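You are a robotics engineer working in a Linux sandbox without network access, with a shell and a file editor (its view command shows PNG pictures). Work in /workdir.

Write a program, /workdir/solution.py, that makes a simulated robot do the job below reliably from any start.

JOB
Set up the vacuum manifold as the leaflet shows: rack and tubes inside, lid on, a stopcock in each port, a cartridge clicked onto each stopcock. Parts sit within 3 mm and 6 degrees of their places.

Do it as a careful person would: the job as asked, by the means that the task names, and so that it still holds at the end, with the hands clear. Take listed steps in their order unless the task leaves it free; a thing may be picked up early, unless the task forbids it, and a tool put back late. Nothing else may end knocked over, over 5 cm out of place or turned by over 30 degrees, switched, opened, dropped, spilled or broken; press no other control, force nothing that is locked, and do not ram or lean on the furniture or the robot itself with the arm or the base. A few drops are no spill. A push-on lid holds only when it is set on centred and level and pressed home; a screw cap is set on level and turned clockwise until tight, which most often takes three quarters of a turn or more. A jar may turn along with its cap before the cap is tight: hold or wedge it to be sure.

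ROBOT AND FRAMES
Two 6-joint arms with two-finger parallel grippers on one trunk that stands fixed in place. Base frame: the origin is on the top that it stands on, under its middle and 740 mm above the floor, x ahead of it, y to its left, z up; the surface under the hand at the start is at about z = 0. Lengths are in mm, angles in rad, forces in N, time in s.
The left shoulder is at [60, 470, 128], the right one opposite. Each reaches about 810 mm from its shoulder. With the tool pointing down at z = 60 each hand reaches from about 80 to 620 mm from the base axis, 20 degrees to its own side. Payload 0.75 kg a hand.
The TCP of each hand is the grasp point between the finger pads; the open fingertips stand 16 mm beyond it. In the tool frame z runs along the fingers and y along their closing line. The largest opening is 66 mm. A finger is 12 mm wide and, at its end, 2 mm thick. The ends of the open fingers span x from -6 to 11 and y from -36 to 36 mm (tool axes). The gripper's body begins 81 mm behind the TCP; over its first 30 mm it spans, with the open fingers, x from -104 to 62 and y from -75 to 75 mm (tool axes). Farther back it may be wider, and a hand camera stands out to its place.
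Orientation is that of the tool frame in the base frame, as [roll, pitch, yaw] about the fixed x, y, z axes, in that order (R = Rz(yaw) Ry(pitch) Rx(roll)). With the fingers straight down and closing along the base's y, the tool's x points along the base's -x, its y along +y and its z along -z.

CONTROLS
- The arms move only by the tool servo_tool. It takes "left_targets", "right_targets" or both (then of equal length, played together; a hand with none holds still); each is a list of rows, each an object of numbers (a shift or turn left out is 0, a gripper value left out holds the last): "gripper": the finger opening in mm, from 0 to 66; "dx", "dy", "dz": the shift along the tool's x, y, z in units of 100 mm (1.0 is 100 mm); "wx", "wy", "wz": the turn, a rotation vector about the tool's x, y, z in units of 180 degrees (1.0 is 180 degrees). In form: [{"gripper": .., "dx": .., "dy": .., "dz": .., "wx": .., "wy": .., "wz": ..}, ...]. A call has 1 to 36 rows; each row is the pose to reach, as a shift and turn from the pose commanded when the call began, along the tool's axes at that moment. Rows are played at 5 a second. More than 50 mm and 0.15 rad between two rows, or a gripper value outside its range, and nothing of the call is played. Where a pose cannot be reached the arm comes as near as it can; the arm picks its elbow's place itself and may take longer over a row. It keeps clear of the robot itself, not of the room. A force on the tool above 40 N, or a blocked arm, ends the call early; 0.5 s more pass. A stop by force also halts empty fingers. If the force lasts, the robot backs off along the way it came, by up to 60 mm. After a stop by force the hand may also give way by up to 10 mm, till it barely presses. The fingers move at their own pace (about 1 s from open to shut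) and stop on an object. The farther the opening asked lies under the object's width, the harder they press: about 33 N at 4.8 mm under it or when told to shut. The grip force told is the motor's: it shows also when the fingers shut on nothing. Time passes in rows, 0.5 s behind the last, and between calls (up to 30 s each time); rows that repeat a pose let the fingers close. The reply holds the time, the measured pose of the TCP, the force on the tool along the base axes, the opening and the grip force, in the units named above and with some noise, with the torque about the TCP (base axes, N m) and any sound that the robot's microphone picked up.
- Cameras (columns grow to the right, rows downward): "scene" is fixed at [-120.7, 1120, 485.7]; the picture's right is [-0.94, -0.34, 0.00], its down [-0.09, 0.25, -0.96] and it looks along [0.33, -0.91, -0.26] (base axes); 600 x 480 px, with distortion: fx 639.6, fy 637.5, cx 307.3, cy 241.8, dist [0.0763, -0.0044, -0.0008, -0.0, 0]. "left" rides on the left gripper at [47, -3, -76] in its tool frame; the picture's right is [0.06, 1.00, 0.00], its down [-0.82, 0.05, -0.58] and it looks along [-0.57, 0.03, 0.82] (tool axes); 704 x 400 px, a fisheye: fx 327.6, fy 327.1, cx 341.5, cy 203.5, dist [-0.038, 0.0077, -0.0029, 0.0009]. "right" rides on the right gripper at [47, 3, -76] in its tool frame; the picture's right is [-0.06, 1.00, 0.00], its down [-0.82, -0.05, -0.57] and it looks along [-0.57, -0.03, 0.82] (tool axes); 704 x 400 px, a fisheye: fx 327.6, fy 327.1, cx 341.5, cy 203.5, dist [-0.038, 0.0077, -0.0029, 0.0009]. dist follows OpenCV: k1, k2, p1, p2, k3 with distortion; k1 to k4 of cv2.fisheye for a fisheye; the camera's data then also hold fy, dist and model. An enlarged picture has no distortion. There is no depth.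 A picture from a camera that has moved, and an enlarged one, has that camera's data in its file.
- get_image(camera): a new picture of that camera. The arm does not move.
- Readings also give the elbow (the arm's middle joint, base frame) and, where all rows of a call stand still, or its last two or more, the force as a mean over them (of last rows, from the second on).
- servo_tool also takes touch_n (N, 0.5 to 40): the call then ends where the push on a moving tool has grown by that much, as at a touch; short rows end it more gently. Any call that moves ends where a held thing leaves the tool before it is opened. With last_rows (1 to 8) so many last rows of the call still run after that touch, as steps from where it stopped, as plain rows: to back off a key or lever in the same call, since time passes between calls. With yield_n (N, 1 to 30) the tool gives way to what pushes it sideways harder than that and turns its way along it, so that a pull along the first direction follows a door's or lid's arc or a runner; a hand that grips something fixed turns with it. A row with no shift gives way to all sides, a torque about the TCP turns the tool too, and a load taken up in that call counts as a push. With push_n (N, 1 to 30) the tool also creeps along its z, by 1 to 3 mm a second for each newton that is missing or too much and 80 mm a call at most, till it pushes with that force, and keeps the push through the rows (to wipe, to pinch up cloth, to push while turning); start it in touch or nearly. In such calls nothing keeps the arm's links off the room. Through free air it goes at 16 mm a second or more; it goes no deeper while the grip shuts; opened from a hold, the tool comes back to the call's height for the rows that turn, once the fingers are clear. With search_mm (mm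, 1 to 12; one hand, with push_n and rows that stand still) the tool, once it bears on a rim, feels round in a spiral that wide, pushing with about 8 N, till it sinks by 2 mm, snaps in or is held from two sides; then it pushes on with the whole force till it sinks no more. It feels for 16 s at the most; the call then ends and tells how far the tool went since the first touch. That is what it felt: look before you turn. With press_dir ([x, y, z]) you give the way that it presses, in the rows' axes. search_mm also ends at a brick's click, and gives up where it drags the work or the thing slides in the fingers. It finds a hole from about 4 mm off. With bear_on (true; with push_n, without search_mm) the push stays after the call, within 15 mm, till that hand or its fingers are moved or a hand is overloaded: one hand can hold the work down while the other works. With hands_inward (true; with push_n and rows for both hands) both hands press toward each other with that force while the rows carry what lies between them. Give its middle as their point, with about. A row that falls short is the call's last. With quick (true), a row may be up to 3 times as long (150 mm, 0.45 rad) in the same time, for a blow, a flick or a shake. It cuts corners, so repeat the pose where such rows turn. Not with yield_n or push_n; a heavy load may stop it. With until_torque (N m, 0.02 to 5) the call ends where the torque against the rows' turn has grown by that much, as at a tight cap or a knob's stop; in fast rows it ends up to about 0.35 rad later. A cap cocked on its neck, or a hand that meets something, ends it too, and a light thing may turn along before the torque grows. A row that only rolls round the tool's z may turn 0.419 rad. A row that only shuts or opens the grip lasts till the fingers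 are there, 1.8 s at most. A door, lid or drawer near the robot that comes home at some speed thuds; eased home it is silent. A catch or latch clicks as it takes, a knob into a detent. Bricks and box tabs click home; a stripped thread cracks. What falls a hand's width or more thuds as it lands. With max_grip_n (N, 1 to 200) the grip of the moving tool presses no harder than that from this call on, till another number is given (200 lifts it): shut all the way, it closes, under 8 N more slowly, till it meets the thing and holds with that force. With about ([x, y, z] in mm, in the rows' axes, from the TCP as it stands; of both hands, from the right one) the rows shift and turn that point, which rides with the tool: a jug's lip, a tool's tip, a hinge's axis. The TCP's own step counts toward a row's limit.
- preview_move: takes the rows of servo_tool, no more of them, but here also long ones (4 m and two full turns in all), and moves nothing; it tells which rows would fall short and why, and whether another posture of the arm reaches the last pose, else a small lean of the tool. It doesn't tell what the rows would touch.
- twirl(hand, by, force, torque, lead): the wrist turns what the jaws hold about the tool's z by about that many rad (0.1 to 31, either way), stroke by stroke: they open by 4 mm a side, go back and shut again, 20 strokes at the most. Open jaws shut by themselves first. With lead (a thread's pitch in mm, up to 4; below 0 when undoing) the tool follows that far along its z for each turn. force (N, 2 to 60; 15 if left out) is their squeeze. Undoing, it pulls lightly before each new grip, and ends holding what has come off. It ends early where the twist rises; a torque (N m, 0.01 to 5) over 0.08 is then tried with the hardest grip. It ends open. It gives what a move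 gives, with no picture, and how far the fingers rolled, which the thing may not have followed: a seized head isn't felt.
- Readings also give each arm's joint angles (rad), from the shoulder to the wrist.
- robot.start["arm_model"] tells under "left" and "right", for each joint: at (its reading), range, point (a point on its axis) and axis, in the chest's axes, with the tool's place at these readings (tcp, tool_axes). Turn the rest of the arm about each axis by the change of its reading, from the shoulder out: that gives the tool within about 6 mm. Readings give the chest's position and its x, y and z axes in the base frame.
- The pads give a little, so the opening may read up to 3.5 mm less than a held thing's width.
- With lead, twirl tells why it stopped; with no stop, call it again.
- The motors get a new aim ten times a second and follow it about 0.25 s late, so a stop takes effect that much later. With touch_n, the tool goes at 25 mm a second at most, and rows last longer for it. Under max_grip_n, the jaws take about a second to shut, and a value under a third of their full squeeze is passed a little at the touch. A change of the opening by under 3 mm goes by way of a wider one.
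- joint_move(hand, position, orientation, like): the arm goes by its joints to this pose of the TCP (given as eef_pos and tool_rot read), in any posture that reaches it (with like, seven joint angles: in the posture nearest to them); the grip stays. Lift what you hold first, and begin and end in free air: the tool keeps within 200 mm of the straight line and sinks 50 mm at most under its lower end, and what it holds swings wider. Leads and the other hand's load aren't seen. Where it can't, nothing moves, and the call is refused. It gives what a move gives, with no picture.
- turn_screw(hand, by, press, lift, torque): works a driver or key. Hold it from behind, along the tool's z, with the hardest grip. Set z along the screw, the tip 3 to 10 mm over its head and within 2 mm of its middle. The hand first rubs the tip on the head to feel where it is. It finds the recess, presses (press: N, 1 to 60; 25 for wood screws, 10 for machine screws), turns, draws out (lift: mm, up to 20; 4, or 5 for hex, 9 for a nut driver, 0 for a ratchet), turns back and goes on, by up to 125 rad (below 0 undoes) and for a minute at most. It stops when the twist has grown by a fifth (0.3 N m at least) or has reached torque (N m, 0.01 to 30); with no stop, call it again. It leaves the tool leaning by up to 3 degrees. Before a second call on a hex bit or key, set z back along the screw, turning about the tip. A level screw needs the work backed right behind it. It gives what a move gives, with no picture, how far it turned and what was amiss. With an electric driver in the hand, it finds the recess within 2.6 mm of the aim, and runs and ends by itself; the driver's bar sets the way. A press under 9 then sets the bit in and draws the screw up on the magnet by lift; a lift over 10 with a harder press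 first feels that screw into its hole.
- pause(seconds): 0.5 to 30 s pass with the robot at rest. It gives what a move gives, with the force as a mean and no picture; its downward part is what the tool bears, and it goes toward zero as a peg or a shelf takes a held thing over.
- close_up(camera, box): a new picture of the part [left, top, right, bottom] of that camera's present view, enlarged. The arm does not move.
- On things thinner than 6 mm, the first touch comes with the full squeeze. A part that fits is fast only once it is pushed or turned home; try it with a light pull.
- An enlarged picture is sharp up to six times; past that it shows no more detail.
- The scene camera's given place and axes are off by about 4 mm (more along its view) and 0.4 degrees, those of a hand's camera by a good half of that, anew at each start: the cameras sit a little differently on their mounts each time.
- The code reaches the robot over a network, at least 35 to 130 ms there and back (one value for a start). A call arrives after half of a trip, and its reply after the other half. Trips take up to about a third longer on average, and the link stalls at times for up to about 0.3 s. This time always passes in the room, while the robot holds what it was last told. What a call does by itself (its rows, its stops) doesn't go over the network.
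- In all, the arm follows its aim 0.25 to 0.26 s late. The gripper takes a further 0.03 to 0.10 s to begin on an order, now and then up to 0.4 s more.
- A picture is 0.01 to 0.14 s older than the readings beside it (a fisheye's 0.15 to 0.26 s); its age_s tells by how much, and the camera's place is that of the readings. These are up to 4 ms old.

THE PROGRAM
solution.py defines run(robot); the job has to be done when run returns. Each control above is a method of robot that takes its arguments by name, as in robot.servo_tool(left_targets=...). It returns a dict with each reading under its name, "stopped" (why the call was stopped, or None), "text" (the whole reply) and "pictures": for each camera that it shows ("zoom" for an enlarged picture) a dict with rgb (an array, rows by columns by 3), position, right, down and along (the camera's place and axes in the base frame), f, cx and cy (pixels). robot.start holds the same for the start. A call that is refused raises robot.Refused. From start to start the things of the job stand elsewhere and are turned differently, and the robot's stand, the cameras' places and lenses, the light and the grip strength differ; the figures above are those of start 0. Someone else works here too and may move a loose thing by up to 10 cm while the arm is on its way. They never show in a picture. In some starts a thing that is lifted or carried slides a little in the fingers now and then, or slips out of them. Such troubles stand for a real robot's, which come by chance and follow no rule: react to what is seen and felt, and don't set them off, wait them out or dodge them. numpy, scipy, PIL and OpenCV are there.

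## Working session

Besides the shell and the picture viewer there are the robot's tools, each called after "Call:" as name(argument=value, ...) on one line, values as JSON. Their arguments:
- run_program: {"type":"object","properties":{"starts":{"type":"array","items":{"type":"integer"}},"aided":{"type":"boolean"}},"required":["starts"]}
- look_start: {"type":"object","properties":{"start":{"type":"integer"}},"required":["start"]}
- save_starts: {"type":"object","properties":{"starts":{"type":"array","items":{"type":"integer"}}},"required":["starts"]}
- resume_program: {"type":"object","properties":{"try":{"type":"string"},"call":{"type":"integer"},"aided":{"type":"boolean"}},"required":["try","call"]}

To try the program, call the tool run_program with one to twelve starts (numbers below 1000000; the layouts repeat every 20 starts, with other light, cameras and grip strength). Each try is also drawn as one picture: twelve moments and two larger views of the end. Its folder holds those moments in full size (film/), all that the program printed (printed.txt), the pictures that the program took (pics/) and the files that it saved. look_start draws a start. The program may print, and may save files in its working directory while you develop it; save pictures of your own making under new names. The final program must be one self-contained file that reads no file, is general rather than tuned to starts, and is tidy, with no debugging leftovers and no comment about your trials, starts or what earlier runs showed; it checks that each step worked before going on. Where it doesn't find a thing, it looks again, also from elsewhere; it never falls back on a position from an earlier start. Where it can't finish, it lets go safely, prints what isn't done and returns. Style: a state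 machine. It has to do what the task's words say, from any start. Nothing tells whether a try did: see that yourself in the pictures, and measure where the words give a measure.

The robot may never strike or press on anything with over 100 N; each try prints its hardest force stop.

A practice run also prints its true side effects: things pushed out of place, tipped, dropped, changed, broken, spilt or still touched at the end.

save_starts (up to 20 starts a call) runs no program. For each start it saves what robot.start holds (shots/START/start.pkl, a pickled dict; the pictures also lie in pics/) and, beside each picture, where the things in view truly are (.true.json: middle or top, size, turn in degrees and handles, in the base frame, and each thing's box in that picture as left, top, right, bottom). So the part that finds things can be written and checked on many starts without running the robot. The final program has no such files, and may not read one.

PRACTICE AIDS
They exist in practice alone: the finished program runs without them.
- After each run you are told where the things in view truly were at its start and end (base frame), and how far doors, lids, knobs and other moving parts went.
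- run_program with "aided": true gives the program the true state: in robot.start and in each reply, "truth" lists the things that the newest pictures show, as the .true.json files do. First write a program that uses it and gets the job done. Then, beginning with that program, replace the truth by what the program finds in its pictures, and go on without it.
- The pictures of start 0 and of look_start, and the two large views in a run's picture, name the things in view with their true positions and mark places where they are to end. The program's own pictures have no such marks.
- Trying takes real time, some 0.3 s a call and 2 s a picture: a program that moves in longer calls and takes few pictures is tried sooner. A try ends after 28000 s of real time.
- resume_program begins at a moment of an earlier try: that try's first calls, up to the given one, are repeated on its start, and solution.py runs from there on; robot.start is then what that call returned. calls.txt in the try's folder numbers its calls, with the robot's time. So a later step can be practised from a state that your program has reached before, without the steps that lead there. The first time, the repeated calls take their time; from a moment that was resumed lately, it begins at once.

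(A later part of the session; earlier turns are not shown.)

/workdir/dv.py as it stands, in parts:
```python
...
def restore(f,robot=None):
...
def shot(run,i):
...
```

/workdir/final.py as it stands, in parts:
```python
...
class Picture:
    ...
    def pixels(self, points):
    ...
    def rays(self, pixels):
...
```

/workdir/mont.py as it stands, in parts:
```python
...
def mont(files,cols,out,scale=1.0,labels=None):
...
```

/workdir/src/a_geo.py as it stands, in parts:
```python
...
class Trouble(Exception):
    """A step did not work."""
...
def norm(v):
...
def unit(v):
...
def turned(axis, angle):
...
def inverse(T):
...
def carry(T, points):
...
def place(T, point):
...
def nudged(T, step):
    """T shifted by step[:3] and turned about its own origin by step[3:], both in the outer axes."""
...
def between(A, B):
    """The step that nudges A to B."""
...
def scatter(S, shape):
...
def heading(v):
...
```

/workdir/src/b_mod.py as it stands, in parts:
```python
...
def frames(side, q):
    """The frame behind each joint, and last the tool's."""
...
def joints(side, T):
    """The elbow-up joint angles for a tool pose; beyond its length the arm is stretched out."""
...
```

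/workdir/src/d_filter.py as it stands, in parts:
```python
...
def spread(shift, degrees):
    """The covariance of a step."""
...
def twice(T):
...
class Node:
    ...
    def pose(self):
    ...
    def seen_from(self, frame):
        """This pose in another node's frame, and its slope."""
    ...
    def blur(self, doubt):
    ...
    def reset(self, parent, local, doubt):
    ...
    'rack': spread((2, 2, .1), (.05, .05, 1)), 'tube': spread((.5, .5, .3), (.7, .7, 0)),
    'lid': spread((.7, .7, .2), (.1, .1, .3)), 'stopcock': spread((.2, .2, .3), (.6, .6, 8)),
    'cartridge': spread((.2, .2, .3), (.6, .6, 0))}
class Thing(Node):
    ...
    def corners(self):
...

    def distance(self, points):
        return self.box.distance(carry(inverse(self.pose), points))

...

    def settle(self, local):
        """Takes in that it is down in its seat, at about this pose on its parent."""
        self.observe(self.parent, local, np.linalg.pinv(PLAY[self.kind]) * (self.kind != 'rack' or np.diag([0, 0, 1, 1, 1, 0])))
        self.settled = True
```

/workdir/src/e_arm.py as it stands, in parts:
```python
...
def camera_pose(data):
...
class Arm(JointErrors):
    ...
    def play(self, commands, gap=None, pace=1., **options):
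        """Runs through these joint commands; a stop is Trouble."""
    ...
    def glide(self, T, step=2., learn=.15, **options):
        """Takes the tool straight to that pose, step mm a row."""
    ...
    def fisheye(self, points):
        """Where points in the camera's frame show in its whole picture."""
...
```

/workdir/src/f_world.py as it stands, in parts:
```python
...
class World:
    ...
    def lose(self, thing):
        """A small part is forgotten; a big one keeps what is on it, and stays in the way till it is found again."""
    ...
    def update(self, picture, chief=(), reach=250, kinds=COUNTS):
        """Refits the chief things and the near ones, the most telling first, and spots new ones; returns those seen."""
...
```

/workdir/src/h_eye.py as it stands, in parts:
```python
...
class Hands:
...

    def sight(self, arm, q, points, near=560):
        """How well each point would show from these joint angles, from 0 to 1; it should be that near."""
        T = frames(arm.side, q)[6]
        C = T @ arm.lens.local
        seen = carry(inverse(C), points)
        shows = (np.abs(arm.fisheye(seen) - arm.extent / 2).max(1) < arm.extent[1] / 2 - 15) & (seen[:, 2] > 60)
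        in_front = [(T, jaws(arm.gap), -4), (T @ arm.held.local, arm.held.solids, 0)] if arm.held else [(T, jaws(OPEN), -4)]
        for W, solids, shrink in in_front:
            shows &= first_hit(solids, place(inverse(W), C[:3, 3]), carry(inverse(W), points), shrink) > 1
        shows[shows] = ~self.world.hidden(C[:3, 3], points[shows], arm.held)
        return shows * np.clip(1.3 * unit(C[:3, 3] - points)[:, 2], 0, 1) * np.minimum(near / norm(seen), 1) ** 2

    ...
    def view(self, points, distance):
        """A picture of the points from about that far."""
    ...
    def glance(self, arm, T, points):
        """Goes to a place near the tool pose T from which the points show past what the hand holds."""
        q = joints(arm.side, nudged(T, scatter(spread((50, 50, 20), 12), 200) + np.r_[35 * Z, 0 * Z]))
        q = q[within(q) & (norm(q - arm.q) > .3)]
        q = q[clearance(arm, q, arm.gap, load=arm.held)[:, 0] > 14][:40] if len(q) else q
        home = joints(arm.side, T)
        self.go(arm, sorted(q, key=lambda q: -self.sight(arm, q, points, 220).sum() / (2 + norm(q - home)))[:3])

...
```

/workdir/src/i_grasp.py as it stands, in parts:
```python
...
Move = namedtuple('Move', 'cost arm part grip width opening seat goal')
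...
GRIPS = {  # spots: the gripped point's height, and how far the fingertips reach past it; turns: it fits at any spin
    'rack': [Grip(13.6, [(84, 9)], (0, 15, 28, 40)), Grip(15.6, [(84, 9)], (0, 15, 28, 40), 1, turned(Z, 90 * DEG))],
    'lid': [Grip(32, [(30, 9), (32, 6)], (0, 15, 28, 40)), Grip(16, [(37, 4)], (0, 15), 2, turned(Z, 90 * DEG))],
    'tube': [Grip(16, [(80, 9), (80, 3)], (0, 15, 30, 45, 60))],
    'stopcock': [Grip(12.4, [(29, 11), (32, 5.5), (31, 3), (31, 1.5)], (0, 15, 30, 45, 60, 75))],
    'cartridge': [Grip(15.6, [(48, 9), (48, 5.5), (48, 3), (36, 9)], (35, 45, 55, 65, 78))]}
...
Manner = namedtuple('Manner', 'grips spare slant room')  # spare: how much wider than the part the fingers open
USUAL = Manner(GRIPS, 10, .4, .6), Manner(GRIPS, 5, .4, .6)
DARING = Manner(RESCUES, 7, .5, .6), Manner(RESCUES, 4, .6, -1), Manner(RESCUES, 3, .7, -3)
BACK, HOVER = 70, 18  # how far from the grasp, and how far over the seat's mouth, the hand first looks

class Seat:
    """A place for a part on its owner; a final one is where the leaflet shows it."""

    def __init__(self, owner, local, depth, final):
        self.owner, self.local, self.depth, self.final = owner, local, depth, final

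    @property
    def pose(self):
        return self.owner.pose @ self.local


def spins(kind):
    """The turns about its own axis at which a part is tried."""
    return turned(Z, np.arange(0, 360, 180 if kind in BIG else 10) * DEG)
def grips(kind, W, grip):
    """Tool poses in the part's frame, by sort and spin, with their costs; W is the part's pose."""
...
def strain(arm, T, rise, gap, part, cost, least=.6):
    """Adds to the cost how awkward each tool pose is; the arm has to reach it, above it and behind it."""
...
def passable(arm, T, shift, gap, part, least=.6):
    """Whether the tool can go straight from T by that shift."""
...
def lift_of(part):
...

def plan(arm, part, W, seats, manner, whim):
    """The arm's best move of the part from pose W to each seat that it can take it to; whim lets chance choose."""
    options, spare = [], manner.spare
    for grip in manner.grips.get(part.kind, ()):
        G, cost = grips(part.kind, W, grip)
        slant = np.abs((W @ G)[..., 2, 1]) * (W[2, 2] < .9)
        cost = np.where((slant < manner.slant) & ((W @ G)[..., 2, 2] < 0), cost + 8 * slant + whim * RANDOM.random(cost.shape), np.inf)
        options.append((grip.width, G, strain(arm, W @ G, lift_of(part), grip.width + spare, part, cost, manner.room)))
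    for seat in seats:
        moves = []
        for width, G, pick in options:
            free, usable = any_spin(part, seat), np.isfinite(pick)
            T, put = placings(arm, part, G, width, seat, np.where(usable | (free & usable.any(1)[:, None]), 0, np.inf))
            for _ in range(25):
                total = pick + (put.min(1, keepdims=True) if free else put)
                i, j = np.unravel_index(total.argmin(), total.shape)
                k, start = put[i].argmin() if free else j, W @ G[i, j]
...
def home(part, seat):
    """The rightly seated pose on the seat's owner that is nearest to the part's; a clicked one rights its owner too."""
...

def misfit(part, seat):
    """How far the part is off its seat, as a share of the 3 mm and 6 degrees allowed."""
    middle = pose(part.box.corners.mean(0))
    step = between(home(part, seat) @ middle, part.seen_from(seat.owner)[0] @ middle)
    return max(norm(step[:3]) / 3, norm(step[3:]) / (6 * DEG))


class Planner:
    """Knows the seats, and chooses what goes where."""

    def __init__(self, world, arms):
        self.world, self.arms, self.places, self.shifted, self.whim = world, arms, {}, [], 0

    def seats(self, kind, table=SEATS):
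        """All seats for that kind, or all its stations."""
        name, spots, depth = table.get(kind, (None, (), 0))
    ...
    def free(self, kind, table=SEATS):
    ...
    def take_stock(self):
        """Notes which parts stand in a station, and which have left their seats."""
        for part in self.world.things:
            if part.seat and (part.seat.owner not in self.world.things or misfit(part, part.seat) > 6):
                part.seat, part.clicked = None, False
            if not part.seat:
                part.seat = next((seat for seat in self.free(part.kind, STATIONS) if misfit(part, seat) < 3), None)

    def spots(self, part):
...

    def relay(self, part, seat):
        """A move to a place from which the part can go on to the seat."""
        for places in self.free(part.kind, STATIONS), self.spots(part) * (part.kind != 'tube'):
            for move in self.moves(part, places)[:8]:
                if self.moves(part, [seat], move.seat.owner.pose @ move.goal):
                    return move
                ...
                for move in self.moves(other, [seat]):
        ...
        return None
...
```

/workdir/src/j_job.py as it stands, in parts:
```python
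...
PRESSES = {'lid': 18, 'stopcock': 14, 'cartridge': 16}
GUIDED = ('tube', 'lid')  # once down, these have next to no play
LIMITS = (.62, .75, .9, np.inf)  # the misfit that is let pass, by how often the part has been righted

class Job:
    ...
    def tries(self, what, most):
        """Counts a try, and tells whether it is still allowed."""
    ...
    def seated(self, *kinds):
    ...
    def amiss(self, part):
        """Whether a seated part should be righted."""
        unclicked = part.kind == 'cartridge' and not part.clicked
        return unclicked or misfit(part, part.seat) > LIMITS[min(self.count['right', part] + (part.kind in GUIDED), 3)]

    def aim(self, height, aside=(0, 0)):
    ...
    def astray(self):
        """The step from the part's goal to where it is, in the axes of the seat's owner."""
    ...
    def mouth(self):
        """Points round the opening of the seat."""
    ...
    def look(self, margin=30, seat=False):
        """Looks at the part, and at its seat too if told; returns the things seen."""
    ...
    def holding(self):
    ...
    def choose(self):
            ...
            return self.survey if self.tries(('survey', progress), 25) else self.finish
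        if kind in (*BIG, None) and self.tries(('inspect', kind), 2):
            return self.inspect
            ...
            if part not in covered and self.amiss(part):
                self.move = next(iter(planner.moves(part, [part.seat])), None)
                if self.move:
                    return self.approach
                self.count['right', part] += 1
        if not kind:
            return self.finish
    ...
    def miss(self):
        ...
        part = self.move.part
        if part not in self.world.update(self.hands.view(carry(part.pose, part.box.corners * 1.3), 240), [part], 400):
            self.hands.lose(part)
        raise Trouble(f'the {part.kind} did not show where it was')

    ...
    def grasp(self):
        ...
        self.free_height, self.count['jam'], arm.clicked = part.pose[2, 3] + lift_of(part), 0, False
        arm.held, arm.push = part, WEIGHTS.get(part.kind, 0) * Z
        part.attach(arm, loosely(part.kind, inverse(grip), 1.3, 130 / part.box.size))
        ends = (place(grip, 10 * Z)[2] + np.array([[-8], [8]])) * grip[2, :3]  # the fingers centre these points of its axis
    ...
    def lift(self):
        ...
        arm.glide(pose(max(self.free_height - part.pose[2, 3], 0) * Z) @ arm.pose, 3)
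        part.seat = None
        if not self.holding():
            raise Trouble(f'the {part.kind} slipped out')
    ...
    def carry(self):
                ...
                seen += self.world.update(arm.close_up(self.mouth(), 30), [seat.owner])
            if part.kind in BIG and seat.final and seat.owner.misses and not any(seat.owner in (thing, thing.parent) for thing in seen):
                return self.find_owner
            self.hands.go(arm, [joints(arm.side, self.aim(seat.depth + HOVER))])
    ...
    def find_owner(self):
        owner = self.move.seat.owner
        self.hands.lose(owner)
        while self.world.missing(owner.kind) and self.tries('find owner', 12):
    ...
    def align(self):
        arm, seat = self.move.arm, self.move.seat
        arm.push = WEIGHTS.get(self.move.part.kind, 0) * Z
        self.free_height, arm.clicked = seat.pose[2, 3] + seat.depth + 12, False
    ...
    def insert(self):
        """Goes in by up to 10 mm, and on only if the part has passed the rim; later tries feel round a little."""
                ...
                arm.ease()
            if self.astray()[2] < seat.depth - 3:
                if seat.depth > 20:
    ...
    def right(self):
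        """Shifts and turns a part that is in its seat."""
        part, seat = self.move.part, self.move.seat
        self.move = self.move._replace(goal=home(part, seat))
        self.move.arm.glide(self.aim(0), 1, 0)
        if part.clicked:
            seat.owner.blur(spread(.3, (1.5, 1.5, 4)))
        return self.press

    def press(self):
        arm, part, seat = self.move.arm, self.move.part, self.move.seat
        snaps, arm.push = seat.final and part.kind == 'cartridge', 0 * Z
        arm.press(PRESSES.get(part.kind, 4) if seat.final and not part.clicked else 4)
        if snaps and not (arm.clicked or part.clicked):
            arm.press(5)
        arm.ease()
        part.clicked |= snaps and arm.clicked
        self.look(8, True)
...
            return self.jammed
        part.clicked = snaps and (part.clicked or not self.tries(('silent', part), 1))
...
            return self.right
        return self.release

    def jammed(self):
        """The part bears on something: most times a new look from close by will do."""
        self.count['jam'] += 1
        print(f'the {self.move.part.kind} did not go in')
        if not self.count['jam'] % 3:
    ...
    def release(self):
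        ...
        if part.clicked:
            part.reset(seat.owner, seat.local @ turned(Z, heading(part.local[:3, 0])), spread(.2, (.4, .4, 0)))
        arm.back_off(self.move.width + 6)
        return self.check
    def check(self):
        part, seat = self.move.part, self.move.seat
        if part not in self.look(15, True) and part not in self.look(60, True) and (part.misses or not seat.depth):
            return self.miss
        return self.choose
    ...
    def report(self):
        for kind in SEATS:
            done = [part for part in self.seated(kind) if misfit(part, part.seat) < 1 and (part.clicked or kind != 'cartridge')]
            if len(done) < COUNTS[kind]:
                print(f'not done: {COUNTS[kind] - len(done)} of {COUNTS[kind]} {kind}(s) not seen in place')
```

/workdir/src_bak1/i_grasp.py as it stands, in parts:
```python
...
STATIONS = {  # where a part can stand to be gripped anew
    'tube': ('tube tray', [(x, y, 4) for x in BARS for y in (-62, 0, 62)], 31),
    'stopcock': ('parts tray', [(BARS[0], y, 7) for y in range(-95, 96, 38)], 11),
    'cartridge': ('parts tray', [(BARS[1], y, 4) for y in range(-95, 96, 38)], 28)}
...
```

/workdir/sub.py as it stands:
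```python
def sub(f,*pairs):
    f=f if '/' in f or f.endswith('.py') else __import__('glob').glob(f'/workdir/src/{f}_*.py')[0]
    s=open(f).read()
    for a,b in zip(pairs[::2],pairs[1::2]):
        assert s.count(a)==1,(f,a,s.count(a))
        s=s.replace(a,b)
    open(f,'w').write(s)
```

```bash
cd /workdir; cat > /tmp/e7.py <<'E'
from sub import sub
sub('d',''' * (self.kind != 'rack' or np.diag([0, 0, 1, 1, 1, 0])))''',')','(.6, .6, 8))','(.6, .6, 6))',
'''    def distance(self, points):
        return self.box''','''    @property
    def base(self):
        """The lowest thing of the stack that it is part of."""
        return self.parent.base if isinstance(self.parent, Thing) else self

    def distance(self, points):
        return self.box''',
'''    def settle(self, local):''','''    def jostle(self):
        """A seated part may shift within its play."""
        if self.settled:
            self.blur(PLAY[self.kind] / 9)

    def settle(self, local):''')
sub('i','''def plan(arm, part, W, seats, manner, whim):
    """The arm's best move of the part from pose W to each seat that it can take it to; whim lets chance choose."""
    options, spare = [], manner.spare
    for grip in manner.grips.get(part.kind, ()):
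''','''def picks(arm, part, W, rise, manner, whim):
    """The width, tool poses and costs of each grip on the part at pose W; whim lets chance into the costs."""
    for grip in manner.grips.get(part.kind, ()):
''','''        options.append((grip.width, G, strain(arm, W @ G, lift_of(part), grip.width + spare, part, cost, manner.room)))
''','''        yield grip.width, G, strain(arm, W @ G, rise, grip.width + manner.spare, part, cost, manner.room)


def holds(arm, part, manner, whim):
    """Moves that grip a seated part, to set it right where it is."""
    for width, G, costs in picks(arm, part, part.pose, 0, manner, whim):
        for index in zip(*np.unravel_index(np.argsort(costs, None)[:8], costs.shape)):
            T, opening = part.pose @ G[index], width + manner.spare
            if np.isfinite(costs[index]) and passable(arm, T, -BACK * T[:3, 2], opening, part, manner.room):
                yield Move(costs[index], arm, part, G[index], width, opening, part.seat, home(part, part.seat))


def plan(arm, part, W, seats, manner, whim):
    """The arm's best move of the part from pose W to each seat that it can take it to."""
    options, spare = list(picks(arm, part, W, lift_of(part), manner, whim)), manner.spare
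''')
s=open('/workdir/src/i_grasp.py').read()
a=s.index('def misfit(');b=s.index('class Planner')
s=s[:a]+'''def offset(part, seat, down):
    """The step, in its owner's axes, from the part to its home; if it is down, only where it has play."""
    step = between(part.seen_from(seat.owner)[0], home(part, seat))
    return step * FREEDOM.get(part.kind, 0) if down else step


def misfit(part, seat, down):
    """How far the part is off its seat, as a share of the 3 mm and 6 degrees allowed; a rack's outer tubes count too."""
    step, points = offset(part, seat, down), part.box.corners.mean(0) + np.outer(SLOTS, X) * (part.kind == 'rack')
    return max(norm(step[:3] + np.cross(step[3:], points)).max() / 3, norm(step[3:]) / (6 * DEG))


def sunk(part, seat):
    """Whether the part is down in its seat all round."""
    bottom = carry(inverse(seat.pose) @ part.pose, part.box.corners[::2])
    return bottom[:, 2].max() < (SUNK[part.kind] if seat.final else seat.depth * .6)


'''+s[b:]
open('/workdir/src/i_grasp.py','w').write(s)
sub('i','BACK, HOVER =','''FREEDOM = {'rack': (1, 1, 0, 0, 0, 1), 'stopcock': (0, 0, 0, 0, 0, 1), 'cartridge': (0, 0, 0, 0, 0, 1)}
SUNK = {'rack': 7, 'tube': 4.5, 'lid': 4.5, 'stopcock': 2.6, 'cartridge': 2.6}  # seen any higher, it hangs
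BACK, HOVER =''',
'''        """Notes which parts stand in a station, and which have left their seats."""
        for part in self.world.things:
            if part.seat and (part.seat.owner not in self.world.things or misfit(part, part.seat) > 6):
                part.seat, part.clicked = None, False
            if not part.seat:
                part.seat = next((seat for seat in self.free(part.kind, STATIONS) if misfit(part, seat) < 3), None)
''','''        """Notes which parts have left their seats, which are down in them, and which stand in a station."""
        for part in self.world.things:
            seat = part.seat
            if seat and (seat.owner not in self.world.things or norm(offset(part, seat, part.settled)[:2]) > 9):
                part.seat, part.clicked, part.settled = None, False, False
            elif seat and seat.final and not part.settled and part.kind != 'cartridge' and sunk(part, seat):
                part.settle(home(part, seat))
            if not part.seat:
                part.seat = next((seat for seat in self.free(part.kind, STATIONS) if misfit(part, seat, False) < 3), None)
''',
'''    def relay(self, part, seat):''','''    def righting(self, part):
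        for manner in (*USUAL, Manner(GRIPS, 4, .4, -1)):
            moves = [move for arm in self.arms for move in holds(arm, part, manner, self.whim)]
            if moves:
                return min(moves, key=lambda move: move.cost)
        return None

    def relay(self, part, seat):''')
sub('j','''GUIDED = ('tube', 'lid')  # once down, these have next to no play
LIMITS = (.62, .75, .9, np.inf)''','''LIMITS = (.55, .65, .75, .85, np.inf)''',
'''        unclicked = part.kind == 'cartridge' and not part.clicked
        return unclicked or misfit(part, part.seat) > LIMITS[min(self.count['right', part] + (part.kind in GUIDED), 3)]
''','''        rightings = self.count['right', part]
        return misfit(part, part.seat, True) > LIMITS[min(rightings, 4)] if part.settled else rightings < 3
''',
'''        if kind in (*BIG, None) and self.tries(('inspect', kind), 2):''','''        rightings = sum(self.count['right', part] for part in self.seated('rack', 'cartridge'))
        if kind in (*BIG, None) and self.tries(('inspect', kind, rightings), 2):''',
'''self.move = next(iter(planner.moves(part, [part.seat])), None)''','''self.move = planner.righting(part)''',
'''        if part not in self.world.update(self.hands.view(carry(part.pose, part.box.corners * 1.3), 240), [part], 400):
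            self.hands.lose(part)
''','''        seen = self.world.update(self.hands.view(carry(part.pose, part.box.corners * 1.3), 240), [part], 400)
        if part.settled:
            self.count['right', part] += 1
        elif part not in seen:
            self.hands.lose(part)
''',
'''        arm.held, arm.push = part, WEIGHTS.get(part.kind, 0) * Z
''','''        arm.held, part.settled = part, False
''',
'''        part.seat = None
        if not self.holding():''','''        if part.seat:
            part.seat.owner.jostle()
        part.seat = None
        if not self.holding():''',
'''            if part.kind in BIG and seat.final and seat.owner.misses and not any(seat.owner in (thing, thing.parent) for thing in seen):
''','''            if glances and seat.depth and seat.owner.misses and all(thing.base is not seat.owner.base for thing in seen):
''',
'''        owner = self.move.seat.owner
''','''        owner = self.move.seat.owner.base
''',
'''            if self.astray()[2] < seat.depth - 3:''','''            if self.astray()[2] < seat.depth - (1 if part.kind in MARKS and seat.final else 3):''',
'''        arm, seat = self.move.arm, self.move.seat
        for peck''','''        arm, part, seat = self.move.arm, self.move.part, self.move.seat
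        for peck''',
'''        part, seat = self.move.part, self.move.seat
        self.move = self.move._replace(goal=home(part, seat))
        self.move.arm.glide(self.aim(0), 1, 0)
        if part.clicked:
            seat.owner.blur(spread(.3, (1.5, 1.5, 4)))
        return self.press
''','''        arm, part, seat = self.move.arm, self.move.part, self.move.seat
        step = twice(seat.owner.pose) @ offset(part, seat, True)
        arm.glide(nudged(part.pose, step) @ inverse(part.local), 1, 0)
        if part.clicked:
            seat.owner.blur(PLAY['stopcock'])
        self.move = self.move._replace(goal=home(part, seat))
        return self.press
''',
'''        part.clicked |= snaps and arm.clicked
        self.look(8, True)
        if not part.clicked and self.astray()[2] > (2 if snaps else 3 if seat.final else seat.depth / 2):
            return self.jammed
        part.clicked = snaps and (part.clicked or not self.tries(('silent', part), 1))
        if seat.final and not snaps and misfit(part, seat) > (.75 if part.kind in GUIDED else .5) and self.tries(('in hand', part), 2):
            return self.right
        return self.release
''','''        part.clicked |= snaps and arm.clicked
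        seat.owner.jostle()
        self.look(8, True)
        if not part.clicked and (self.astray()[2] < -7 or norm(self.astray()[:2]) > 9):
            self.count['jam'] += 1
            raise Trouble(f'the {part.kind} has missed its seat')
        if not part.clicked and not sunk(part, seat):
            return self.jammed
        part.clicked = snaps and (part.clicked or not self.tries(('silent', part), 1))
        if seat.final and not snaps and misfit(part, seat, True) > .45 and self.tries(('in hand', part), 2):
            return self.right
        return self.release
''',
'''            part.reset(seat.owner, seat.local @ turned(Z, heading(part.local[:3, 0])), spread(.2, (.4, .4, 0)))
''','''            part.reset(seat.owner, seat.local @ turned(Z, heading(part.local[:3, 0])), PLAY[part.kind])
            part.settled = True
''',
'''        if part not in self.look(15, True) and part not in self.look(60, True) and (part.misses or not seat.depth):
''','''        if part not in self.look(15, True) + [part] * part.settled and part not in self.look(60, True) and (part.misses or not seat.depth):
''',
'''            done = [part for part in self.seated(kind) if misfit(part, part.seat) < 1 and (part.clicked or kind != 'cartridge')]
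''','''            done = [part for part in self.seated(kind) if part.settled and misfit(part, part.seat, True) < 1]
''',
'''        self.count['right', part] += 1
        self.look(15, True)''','''        self.count['right', part], self.count['in hand', part] = self.count['right', part] + 1, 0
        self.look(15, True)''')
sub('h','''    def sight(self, arm, q, points, near=560):''','''    def sight(self, arm, q, points, near=560):''',
'''        shows = (np.abs(arm.fisheye(seen) - arm.extent / 2).max(1) < arm.extent[1] / 2 - 15) & (seen[:, 2] > 60)
''','''        field = arm.extent / 2 - (60, 15) if arm.held else arm.extent[1] / 2 - 15
        shows = (np.abs(arm.fisheye(seen) - arm.extent / 2) < field).all(1) & (seen[:, 2] > 60)
''',
'''        q = joints(arm.side, nudged(T, scatter(spread((50, 50, 20), 12), 200) + np.r_[35 * Z, 0 * Z]))
''','''        steps = scatter(spread((50, 50, 20), 12), 300) + np.r_[35 * Z, 0 * Z]
        q = joints(arm.side, nudged(T, steps * (1.6 if arm.held.kind in BIG else 1)))
''','[:40] if len(q)','[:60] if len(q)')
E
PYTHONPATH=. python /tmp/e7.py; cat > /tmp/p2.py <<'E'
import sys;sys.path.insert(0,'/workdir')
from harness import *
job,name,n=restore('/workdir/runs/033_start106/st/c0399.pkl');w=job.world;job.planner.take_stock()
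r=w.the('rack');print([t.settled for t in w.things if t.seat and t.seat.final],misfit(r,r.seat,True),offset(r,r.seat,True))
m=job.planner.righting(r);print(m and (m.cost,m.arm.side,m.width,m.opening,np.arccos(-m.grip[2,2])/DEG))
for run,c in(('112','c0261'),('106','c0078')):
  job,name,n=restore(f'/workdir/runs/033_start{run}/st/{c}.pkl');arm=job.move.arm
  job.hands.go=lambda arm,qs:setattr(arm,'reading',qs[0])
  for i in range(4):
    job.hands.glance(arm,job.aim(job.move.seat.depth+HOVER),job.mouth());print(name,(job.hands.sight(arm,arm.q,job.mouth(),220)>0).mean(),between(job.aim(job.move.seat.depth+HOVER),arm.pose))
E
python /tmp/p2.py
```

```text
[True, True, True, True, True, True, True] 1.2661296341324064 [-2.84  2.29 -0.    0.    0.   -0.  ]
(np.float64(4.9666349298746475), 'right', 13.6, 23.6, np.float64(28.0000000001372))
carry 0.2 [-76.81  80.78 119.93   0.3    0.22  -0.36]
carry 0.4 [ -94.95 -125.58  111.     -0.41   -0.28   -0.09]
carry 0.4 [-76.29  50.81  89.01   0.55  -0.1    0.17]
carry 0.2 [ 35.64 -47.89  30.62  -0.1   -0.29  -0.11]
lift 0.05 [-51.97 -60.75  36.56  -0.12   0.07  -0.16]
lift 0.15 [ 2.51 -8.06 26.92  0.36  0.23 -0.12]
lift 0.15 [ -75.16 -116.96   54.41   -0.24    0.01   -0.19]
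lift 0.15 [-34.62  52.36  28.84   0.33  -0.19  -0.53]
```

```bash
cd /workdir; cat > /tmp/e8.py <<'E'
from sub import sub
sub('j','return self.release if arm.held.clicked else self.lift','return self.release if arm.held.clicked or arm.held.seat is self.move.seat else self.lift')
E
PYTHONPATH=. python /tmp/e8.py; cat > slides.py <<'E'
from harness import *
import re
for d in sorted(glob.glob(f'runs/{sys.argv[1]}*')):
    L=[l.split() for l in open(d+'/log.txt') if re.match(r'c\d+ p\d+',l)];o=[];g=None;last=None
    for l in L:
        if l[3] in('carry','align','insert','lay'):
            job,name,n=restore(f'{d}/st/{"c%04d"%int(l[0][1:])}.pkl');m=job.move
            if not m or not m.arm.held: continue
            ref=inverse(m.grip) if l[3]=='carry' else last
            c=pose(m.part.box.corners.mean(0));s=between(ref@c,m.part.local@c);last=m.part.local
            if norm(s[:3])>3.5 or norm(s[3:])>6*DEG: o.append(f'{l[0]} {l[3][:2]} {m.part.kind[:4]} {norm(s[:3]):.0f}mm {norm(s[3:])/DEG:.0f}d')
    print(d[5:],o)
E
python slides.py 033; python slides.py 032
```

```text
033_start106 ['c415 al lid 5mm 1d', 'c611 ca stop 2mm 25d', 'c613 al stop 1mm 11d', 'c865 ca cart 4mm 1d']
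033_start109 []
033_start110 ['c528 ca cart 4mm 1d']
033_start111 ['c264 al lid 12mm 0d', 'c299 al stop 2mm 17d']
033_start112 ['c267 al lid 7mm 1d', 'c312 ca lid 7mm 1d', 'c379 ca lid 7mm 1d', 'c446 ca lid 7mm 2d', 'c715 ca cart 5mm 1d']
033_start113 ['c260 al lid 4mm 0d', 'c501 in cart 4mm 4d', 'c654 la cart 3mm 6d']
033_start114 ['c613 ca cart 4mm 1d']
033_start115 []
032_start100 []
032_start101 []
032_start102 []
032_start103 ['c350 ca lid 2mm 7d']
032_start104 ['c316 al lid 1mm 180d', 'c363 ca lid 2mm 12d', 'c369 al lid 7mm 1d']
032_start105 []
032_start107 []
032_start108 ['c432 ca stop 2mm 11d']
```

```bash
cd /workdir; grep -v TEXT runs/033_start111/log.txt | grep -A8 "== lid" | cut -c1-150; cat > inhand.py <<'E'
from harness import *
run=sys.argv[1];fs=[];ii=[int(x) for x in sys.argv[2].split(',')]
for i in ii:
    job,a,p,pic=shot(run,i);job2=restore(f'runs/{run}/st/p{i+1:03d}.pkl')[0];h=job2.move.part
    C=inverse(a.mount);u,v=np.meshgrid(np.arange(400)-200,np.arange(400)-200);R=a.mount[:3,:3].T
    # common virtual view: look at the TCP
    z=unit(place(C,0*Z));x=unit(np.cross(Y,z));y=np.cross(z,x);rays=(u[...,None]*x+v[...,None]*y)/420+z
    # camera pose in the picture includes the zoom rotation
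    P=inverse(camera_pose(p))@frames(a.side,a.reading)[6]@a.mount
    px=pic.pixels(rays@P[:3,:3].T).astype(np.float32)
    img=cv2.remap(p['rgb'][...,::-1],px,None,cv2.INTER_LINEAR);fs.append(f'/tmp/o{len(fs):02d}.png');cv2.imwrite(fs[-1],img);print(i,h.local[:3,3])
mont(fs,len(fs),'v/a.png',1,[str(i) for i in ii])
E
python inhand.py 033_start111 $(grep -A5 "== lid" runs/033_start111/log.txt | grep " lift" | head -1 | awk '{p=substr($2,2); print p","p+1","p+2","p+3}')
```

```text
c247 p86 646s choose == lid at (243.9 -277.1 23.6) right cost 2.7 tilt 15 seat (0.0 0.0 114.0) 
c247 p86 660s approach (-1.3 1.8 70.3)(0.1 -0.0 -0.1) gap 42.0 lid+9 cartr+7
c252 p87 662s close_in (-0.2 -1.7 25.7)(0.2 -0.1 0.1) gap 42.0 lid+9
c254 p88 668s grasp (-0.3 0.1 -0.1)(-0.2 0.0 -0.0) gap 31.3 
c256 p88 672s lift (-0.9 0.0 -0.3)(-0.2 -0.0 -0.0) gap 31.3 lid*+9
c258 p89 690s carry (0.2 0.9 9.5)(-0.1 -0.3 -0.2) cpu7 lid*-5(c0.5l0.2s11) tank+9 lid*-5(c0.5l0.1s8) tank+10 lid*+8
c264 p92 694s align (-0.8 -0.6 15.4)(-0.2 -0.1 0.1) lid*+9
c266 p93 704s insert (0.8 0.8 6.2)(0.2 0.5 0.2) 
!! the lid did not go in
--
c317 p106 824s choose == lid at (342.6 -3.4 134.7) right cost 2.5 tilt 15 seat (0.0 0.0 114.0) 
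c317 p106 834s approach (-0.3 -0.9 71.1)(0.2 -0.1 0.1) gap 41.5 lid+9 stopc+9
c321 p107 838s close_in (-4.0 1.0 24.0)(0.2 -0.7 0.1) gap 41.5 lid+9 stopc+9
c323 p108 843s grasp (2.6 0.0 -0.0)(-0.1 -0.1 0.1) gap 31.4 lid*+9 stopc+9 cartr+8
c326 p109 848s right (1.4 0.4 1.3)(-0.1 -0.2 -0.2) 
c327 p109 852s press (1.4 1.0 -0.2)(-0.3 0.5 -0.2) lid*+9 stopc+9 cartr+8
c330 p110 858s release (2.2 -0.5 -0.0)(-0.5 0.4 -0.2) 
c332 p110 858s check (1.9 0.7 -0.3)(-0.4 0.4 -0.2) lid+9 stopc+9
c333 p111 858s choose == stopcock at (407.9 -139.2 19.0) right cost 3.2 tilt 15 seat (-22.0 0.0 18.8) 
--
c355 p118 910s choose == lid at (343.8 -3.3 134.6) right cost 2.5 tilt 15 seat (0.0 0.0 114.0) 
c355 p118 916s approach (0.8 1.4 70.1)(0.1 0.2 0.2) gap 41.9 lid+9 stopc+10 stopc+9
c359 p119 919s close_in (0.1 2.5 25.3)(-0.2 -0.1 0.3) gap 41.9 lid+9 stopc+9 stopc+9
c361 p120 925s grasp (0.1 -0.1 -0.3)(0.3 -0.3 0.4) gap 31.6 lid*+8 stopc+8 cartr+8 stopc+8
c364 p121 930s right (2.4 -0.4 2.1)(-0.1 -0.1 -0.1) 
c365 p121 934s press (1.5 0.6 0.5)(-0.1 0.4 -0.2) lid*+8 stopc+9 cartr+7 stopc+9
c368 p122 941s release (0.2 -0.3 1.1)(-0.3 0.8 -0.3) 
c370 p122 941s check (2.7 -0.4 0.4)(-0.4 0.4 -0.2) lid+8 stopc+9 stopc+9
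c371 p123 941s choose == stopcock at (333.1 -145.6 18.8) right cost 3.0 tilt 15 seat (22.0 0.0 18.8) Traceback (most recent call last):
  File "/workdir/inhand.py", line 2, in <module>
    run=sys.argv[1];fs=[];ii=[int(x) for x in sys.argv[2].split(',')]
                                              ~~~~~~~~^^^
IndexError: list index out of range
```

View /workdir/v/a.png

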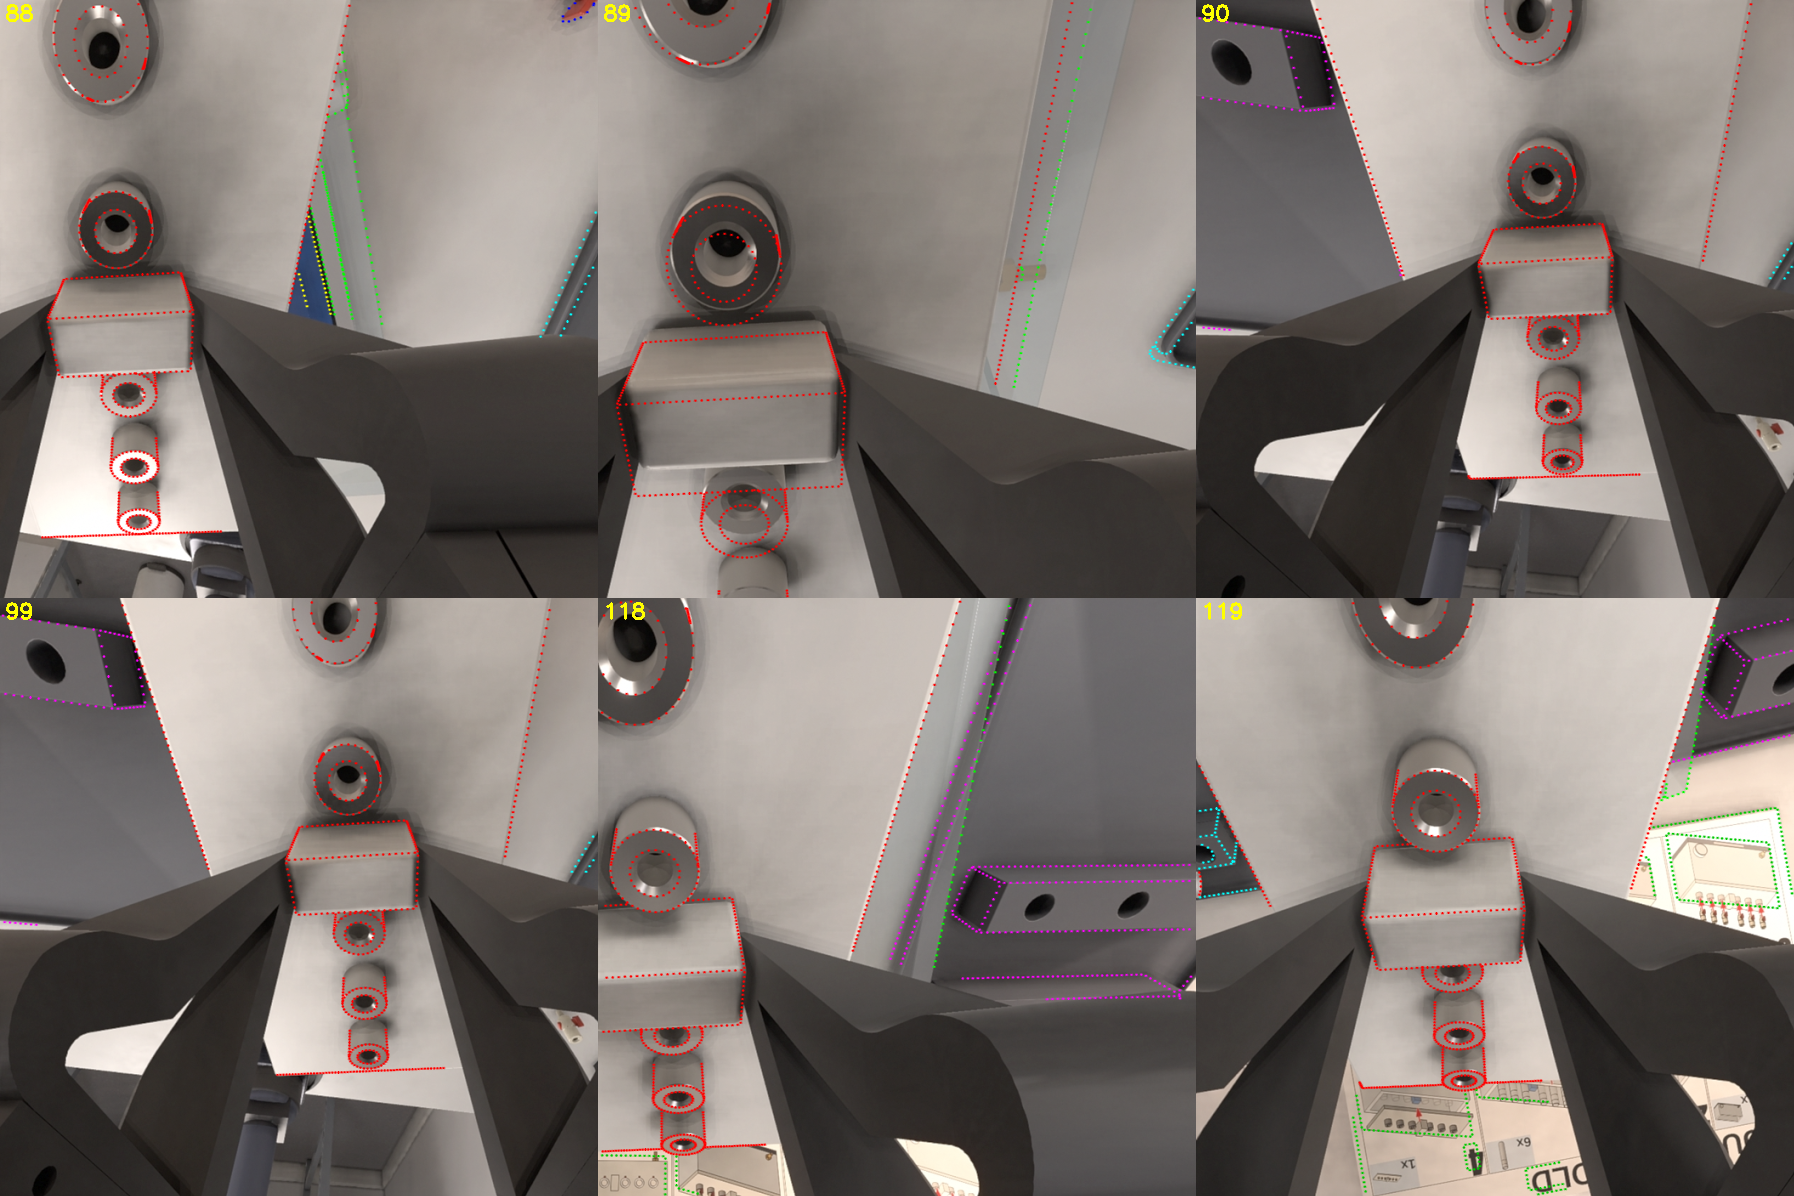

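```bash
cd /workdir; ls; wc -l src/*; ls runs | tail -20
```

```text
__pycache__
alltrue.py
an1.py
an2.py
an3.py
an4.py
an5.py
an6.py
an7.py
an8.py
an9.py
build.py
bun.py
bun2.py
calib1.pkl
collect.py
dev_solution.py
dry.py
dv.py
ev.py
final.py
gather.py
harness.py
idsA.pkl
idsB.pkl
idsee.py
idset.py
idtest.py
inhand.py
lib.py
m1.py
m2.py
m3.py
m4.py
m5.py
meas.py
mont.py
orth.py
pics
replay.py
runs
see.py
shots
slides.py
solution.py
src
src_bak1
src_bak2
src_bak3
start0
sub.py
t1.py
t10.py
t11.py
t12.py
t13.py
t14.py
t15.py
t16.py
t17.py
t18.py
t19.py
t2.py
t20.py
t21.py
t3.py
t4.py
t5.py
t6.py
t7.py
t8.py
t9.py
v
views.pkl
vis.py
worlds
   222 src/a_geo.py
   125 src/b_mod.py
   157 src/c_vis.py
   136 src/d_filter.py
   173 src/e_arm.py
   303 src/f_world.py
    97 src/g_plan.py
   114 src/h_eye.py
   267 src/i_grasp.py
   370 src/j_job.py
     7 src/k_run.py
  1971 total
028_start80
029_start80
030_start80
031_start80
032_start100
032_start101
032_start102
032_start103
032_start104
032_start105
032_start107
032_start108
033_start106
033_start109
033_start110
033_start111
033_start112
033_start113
033_start114
033_start115
```

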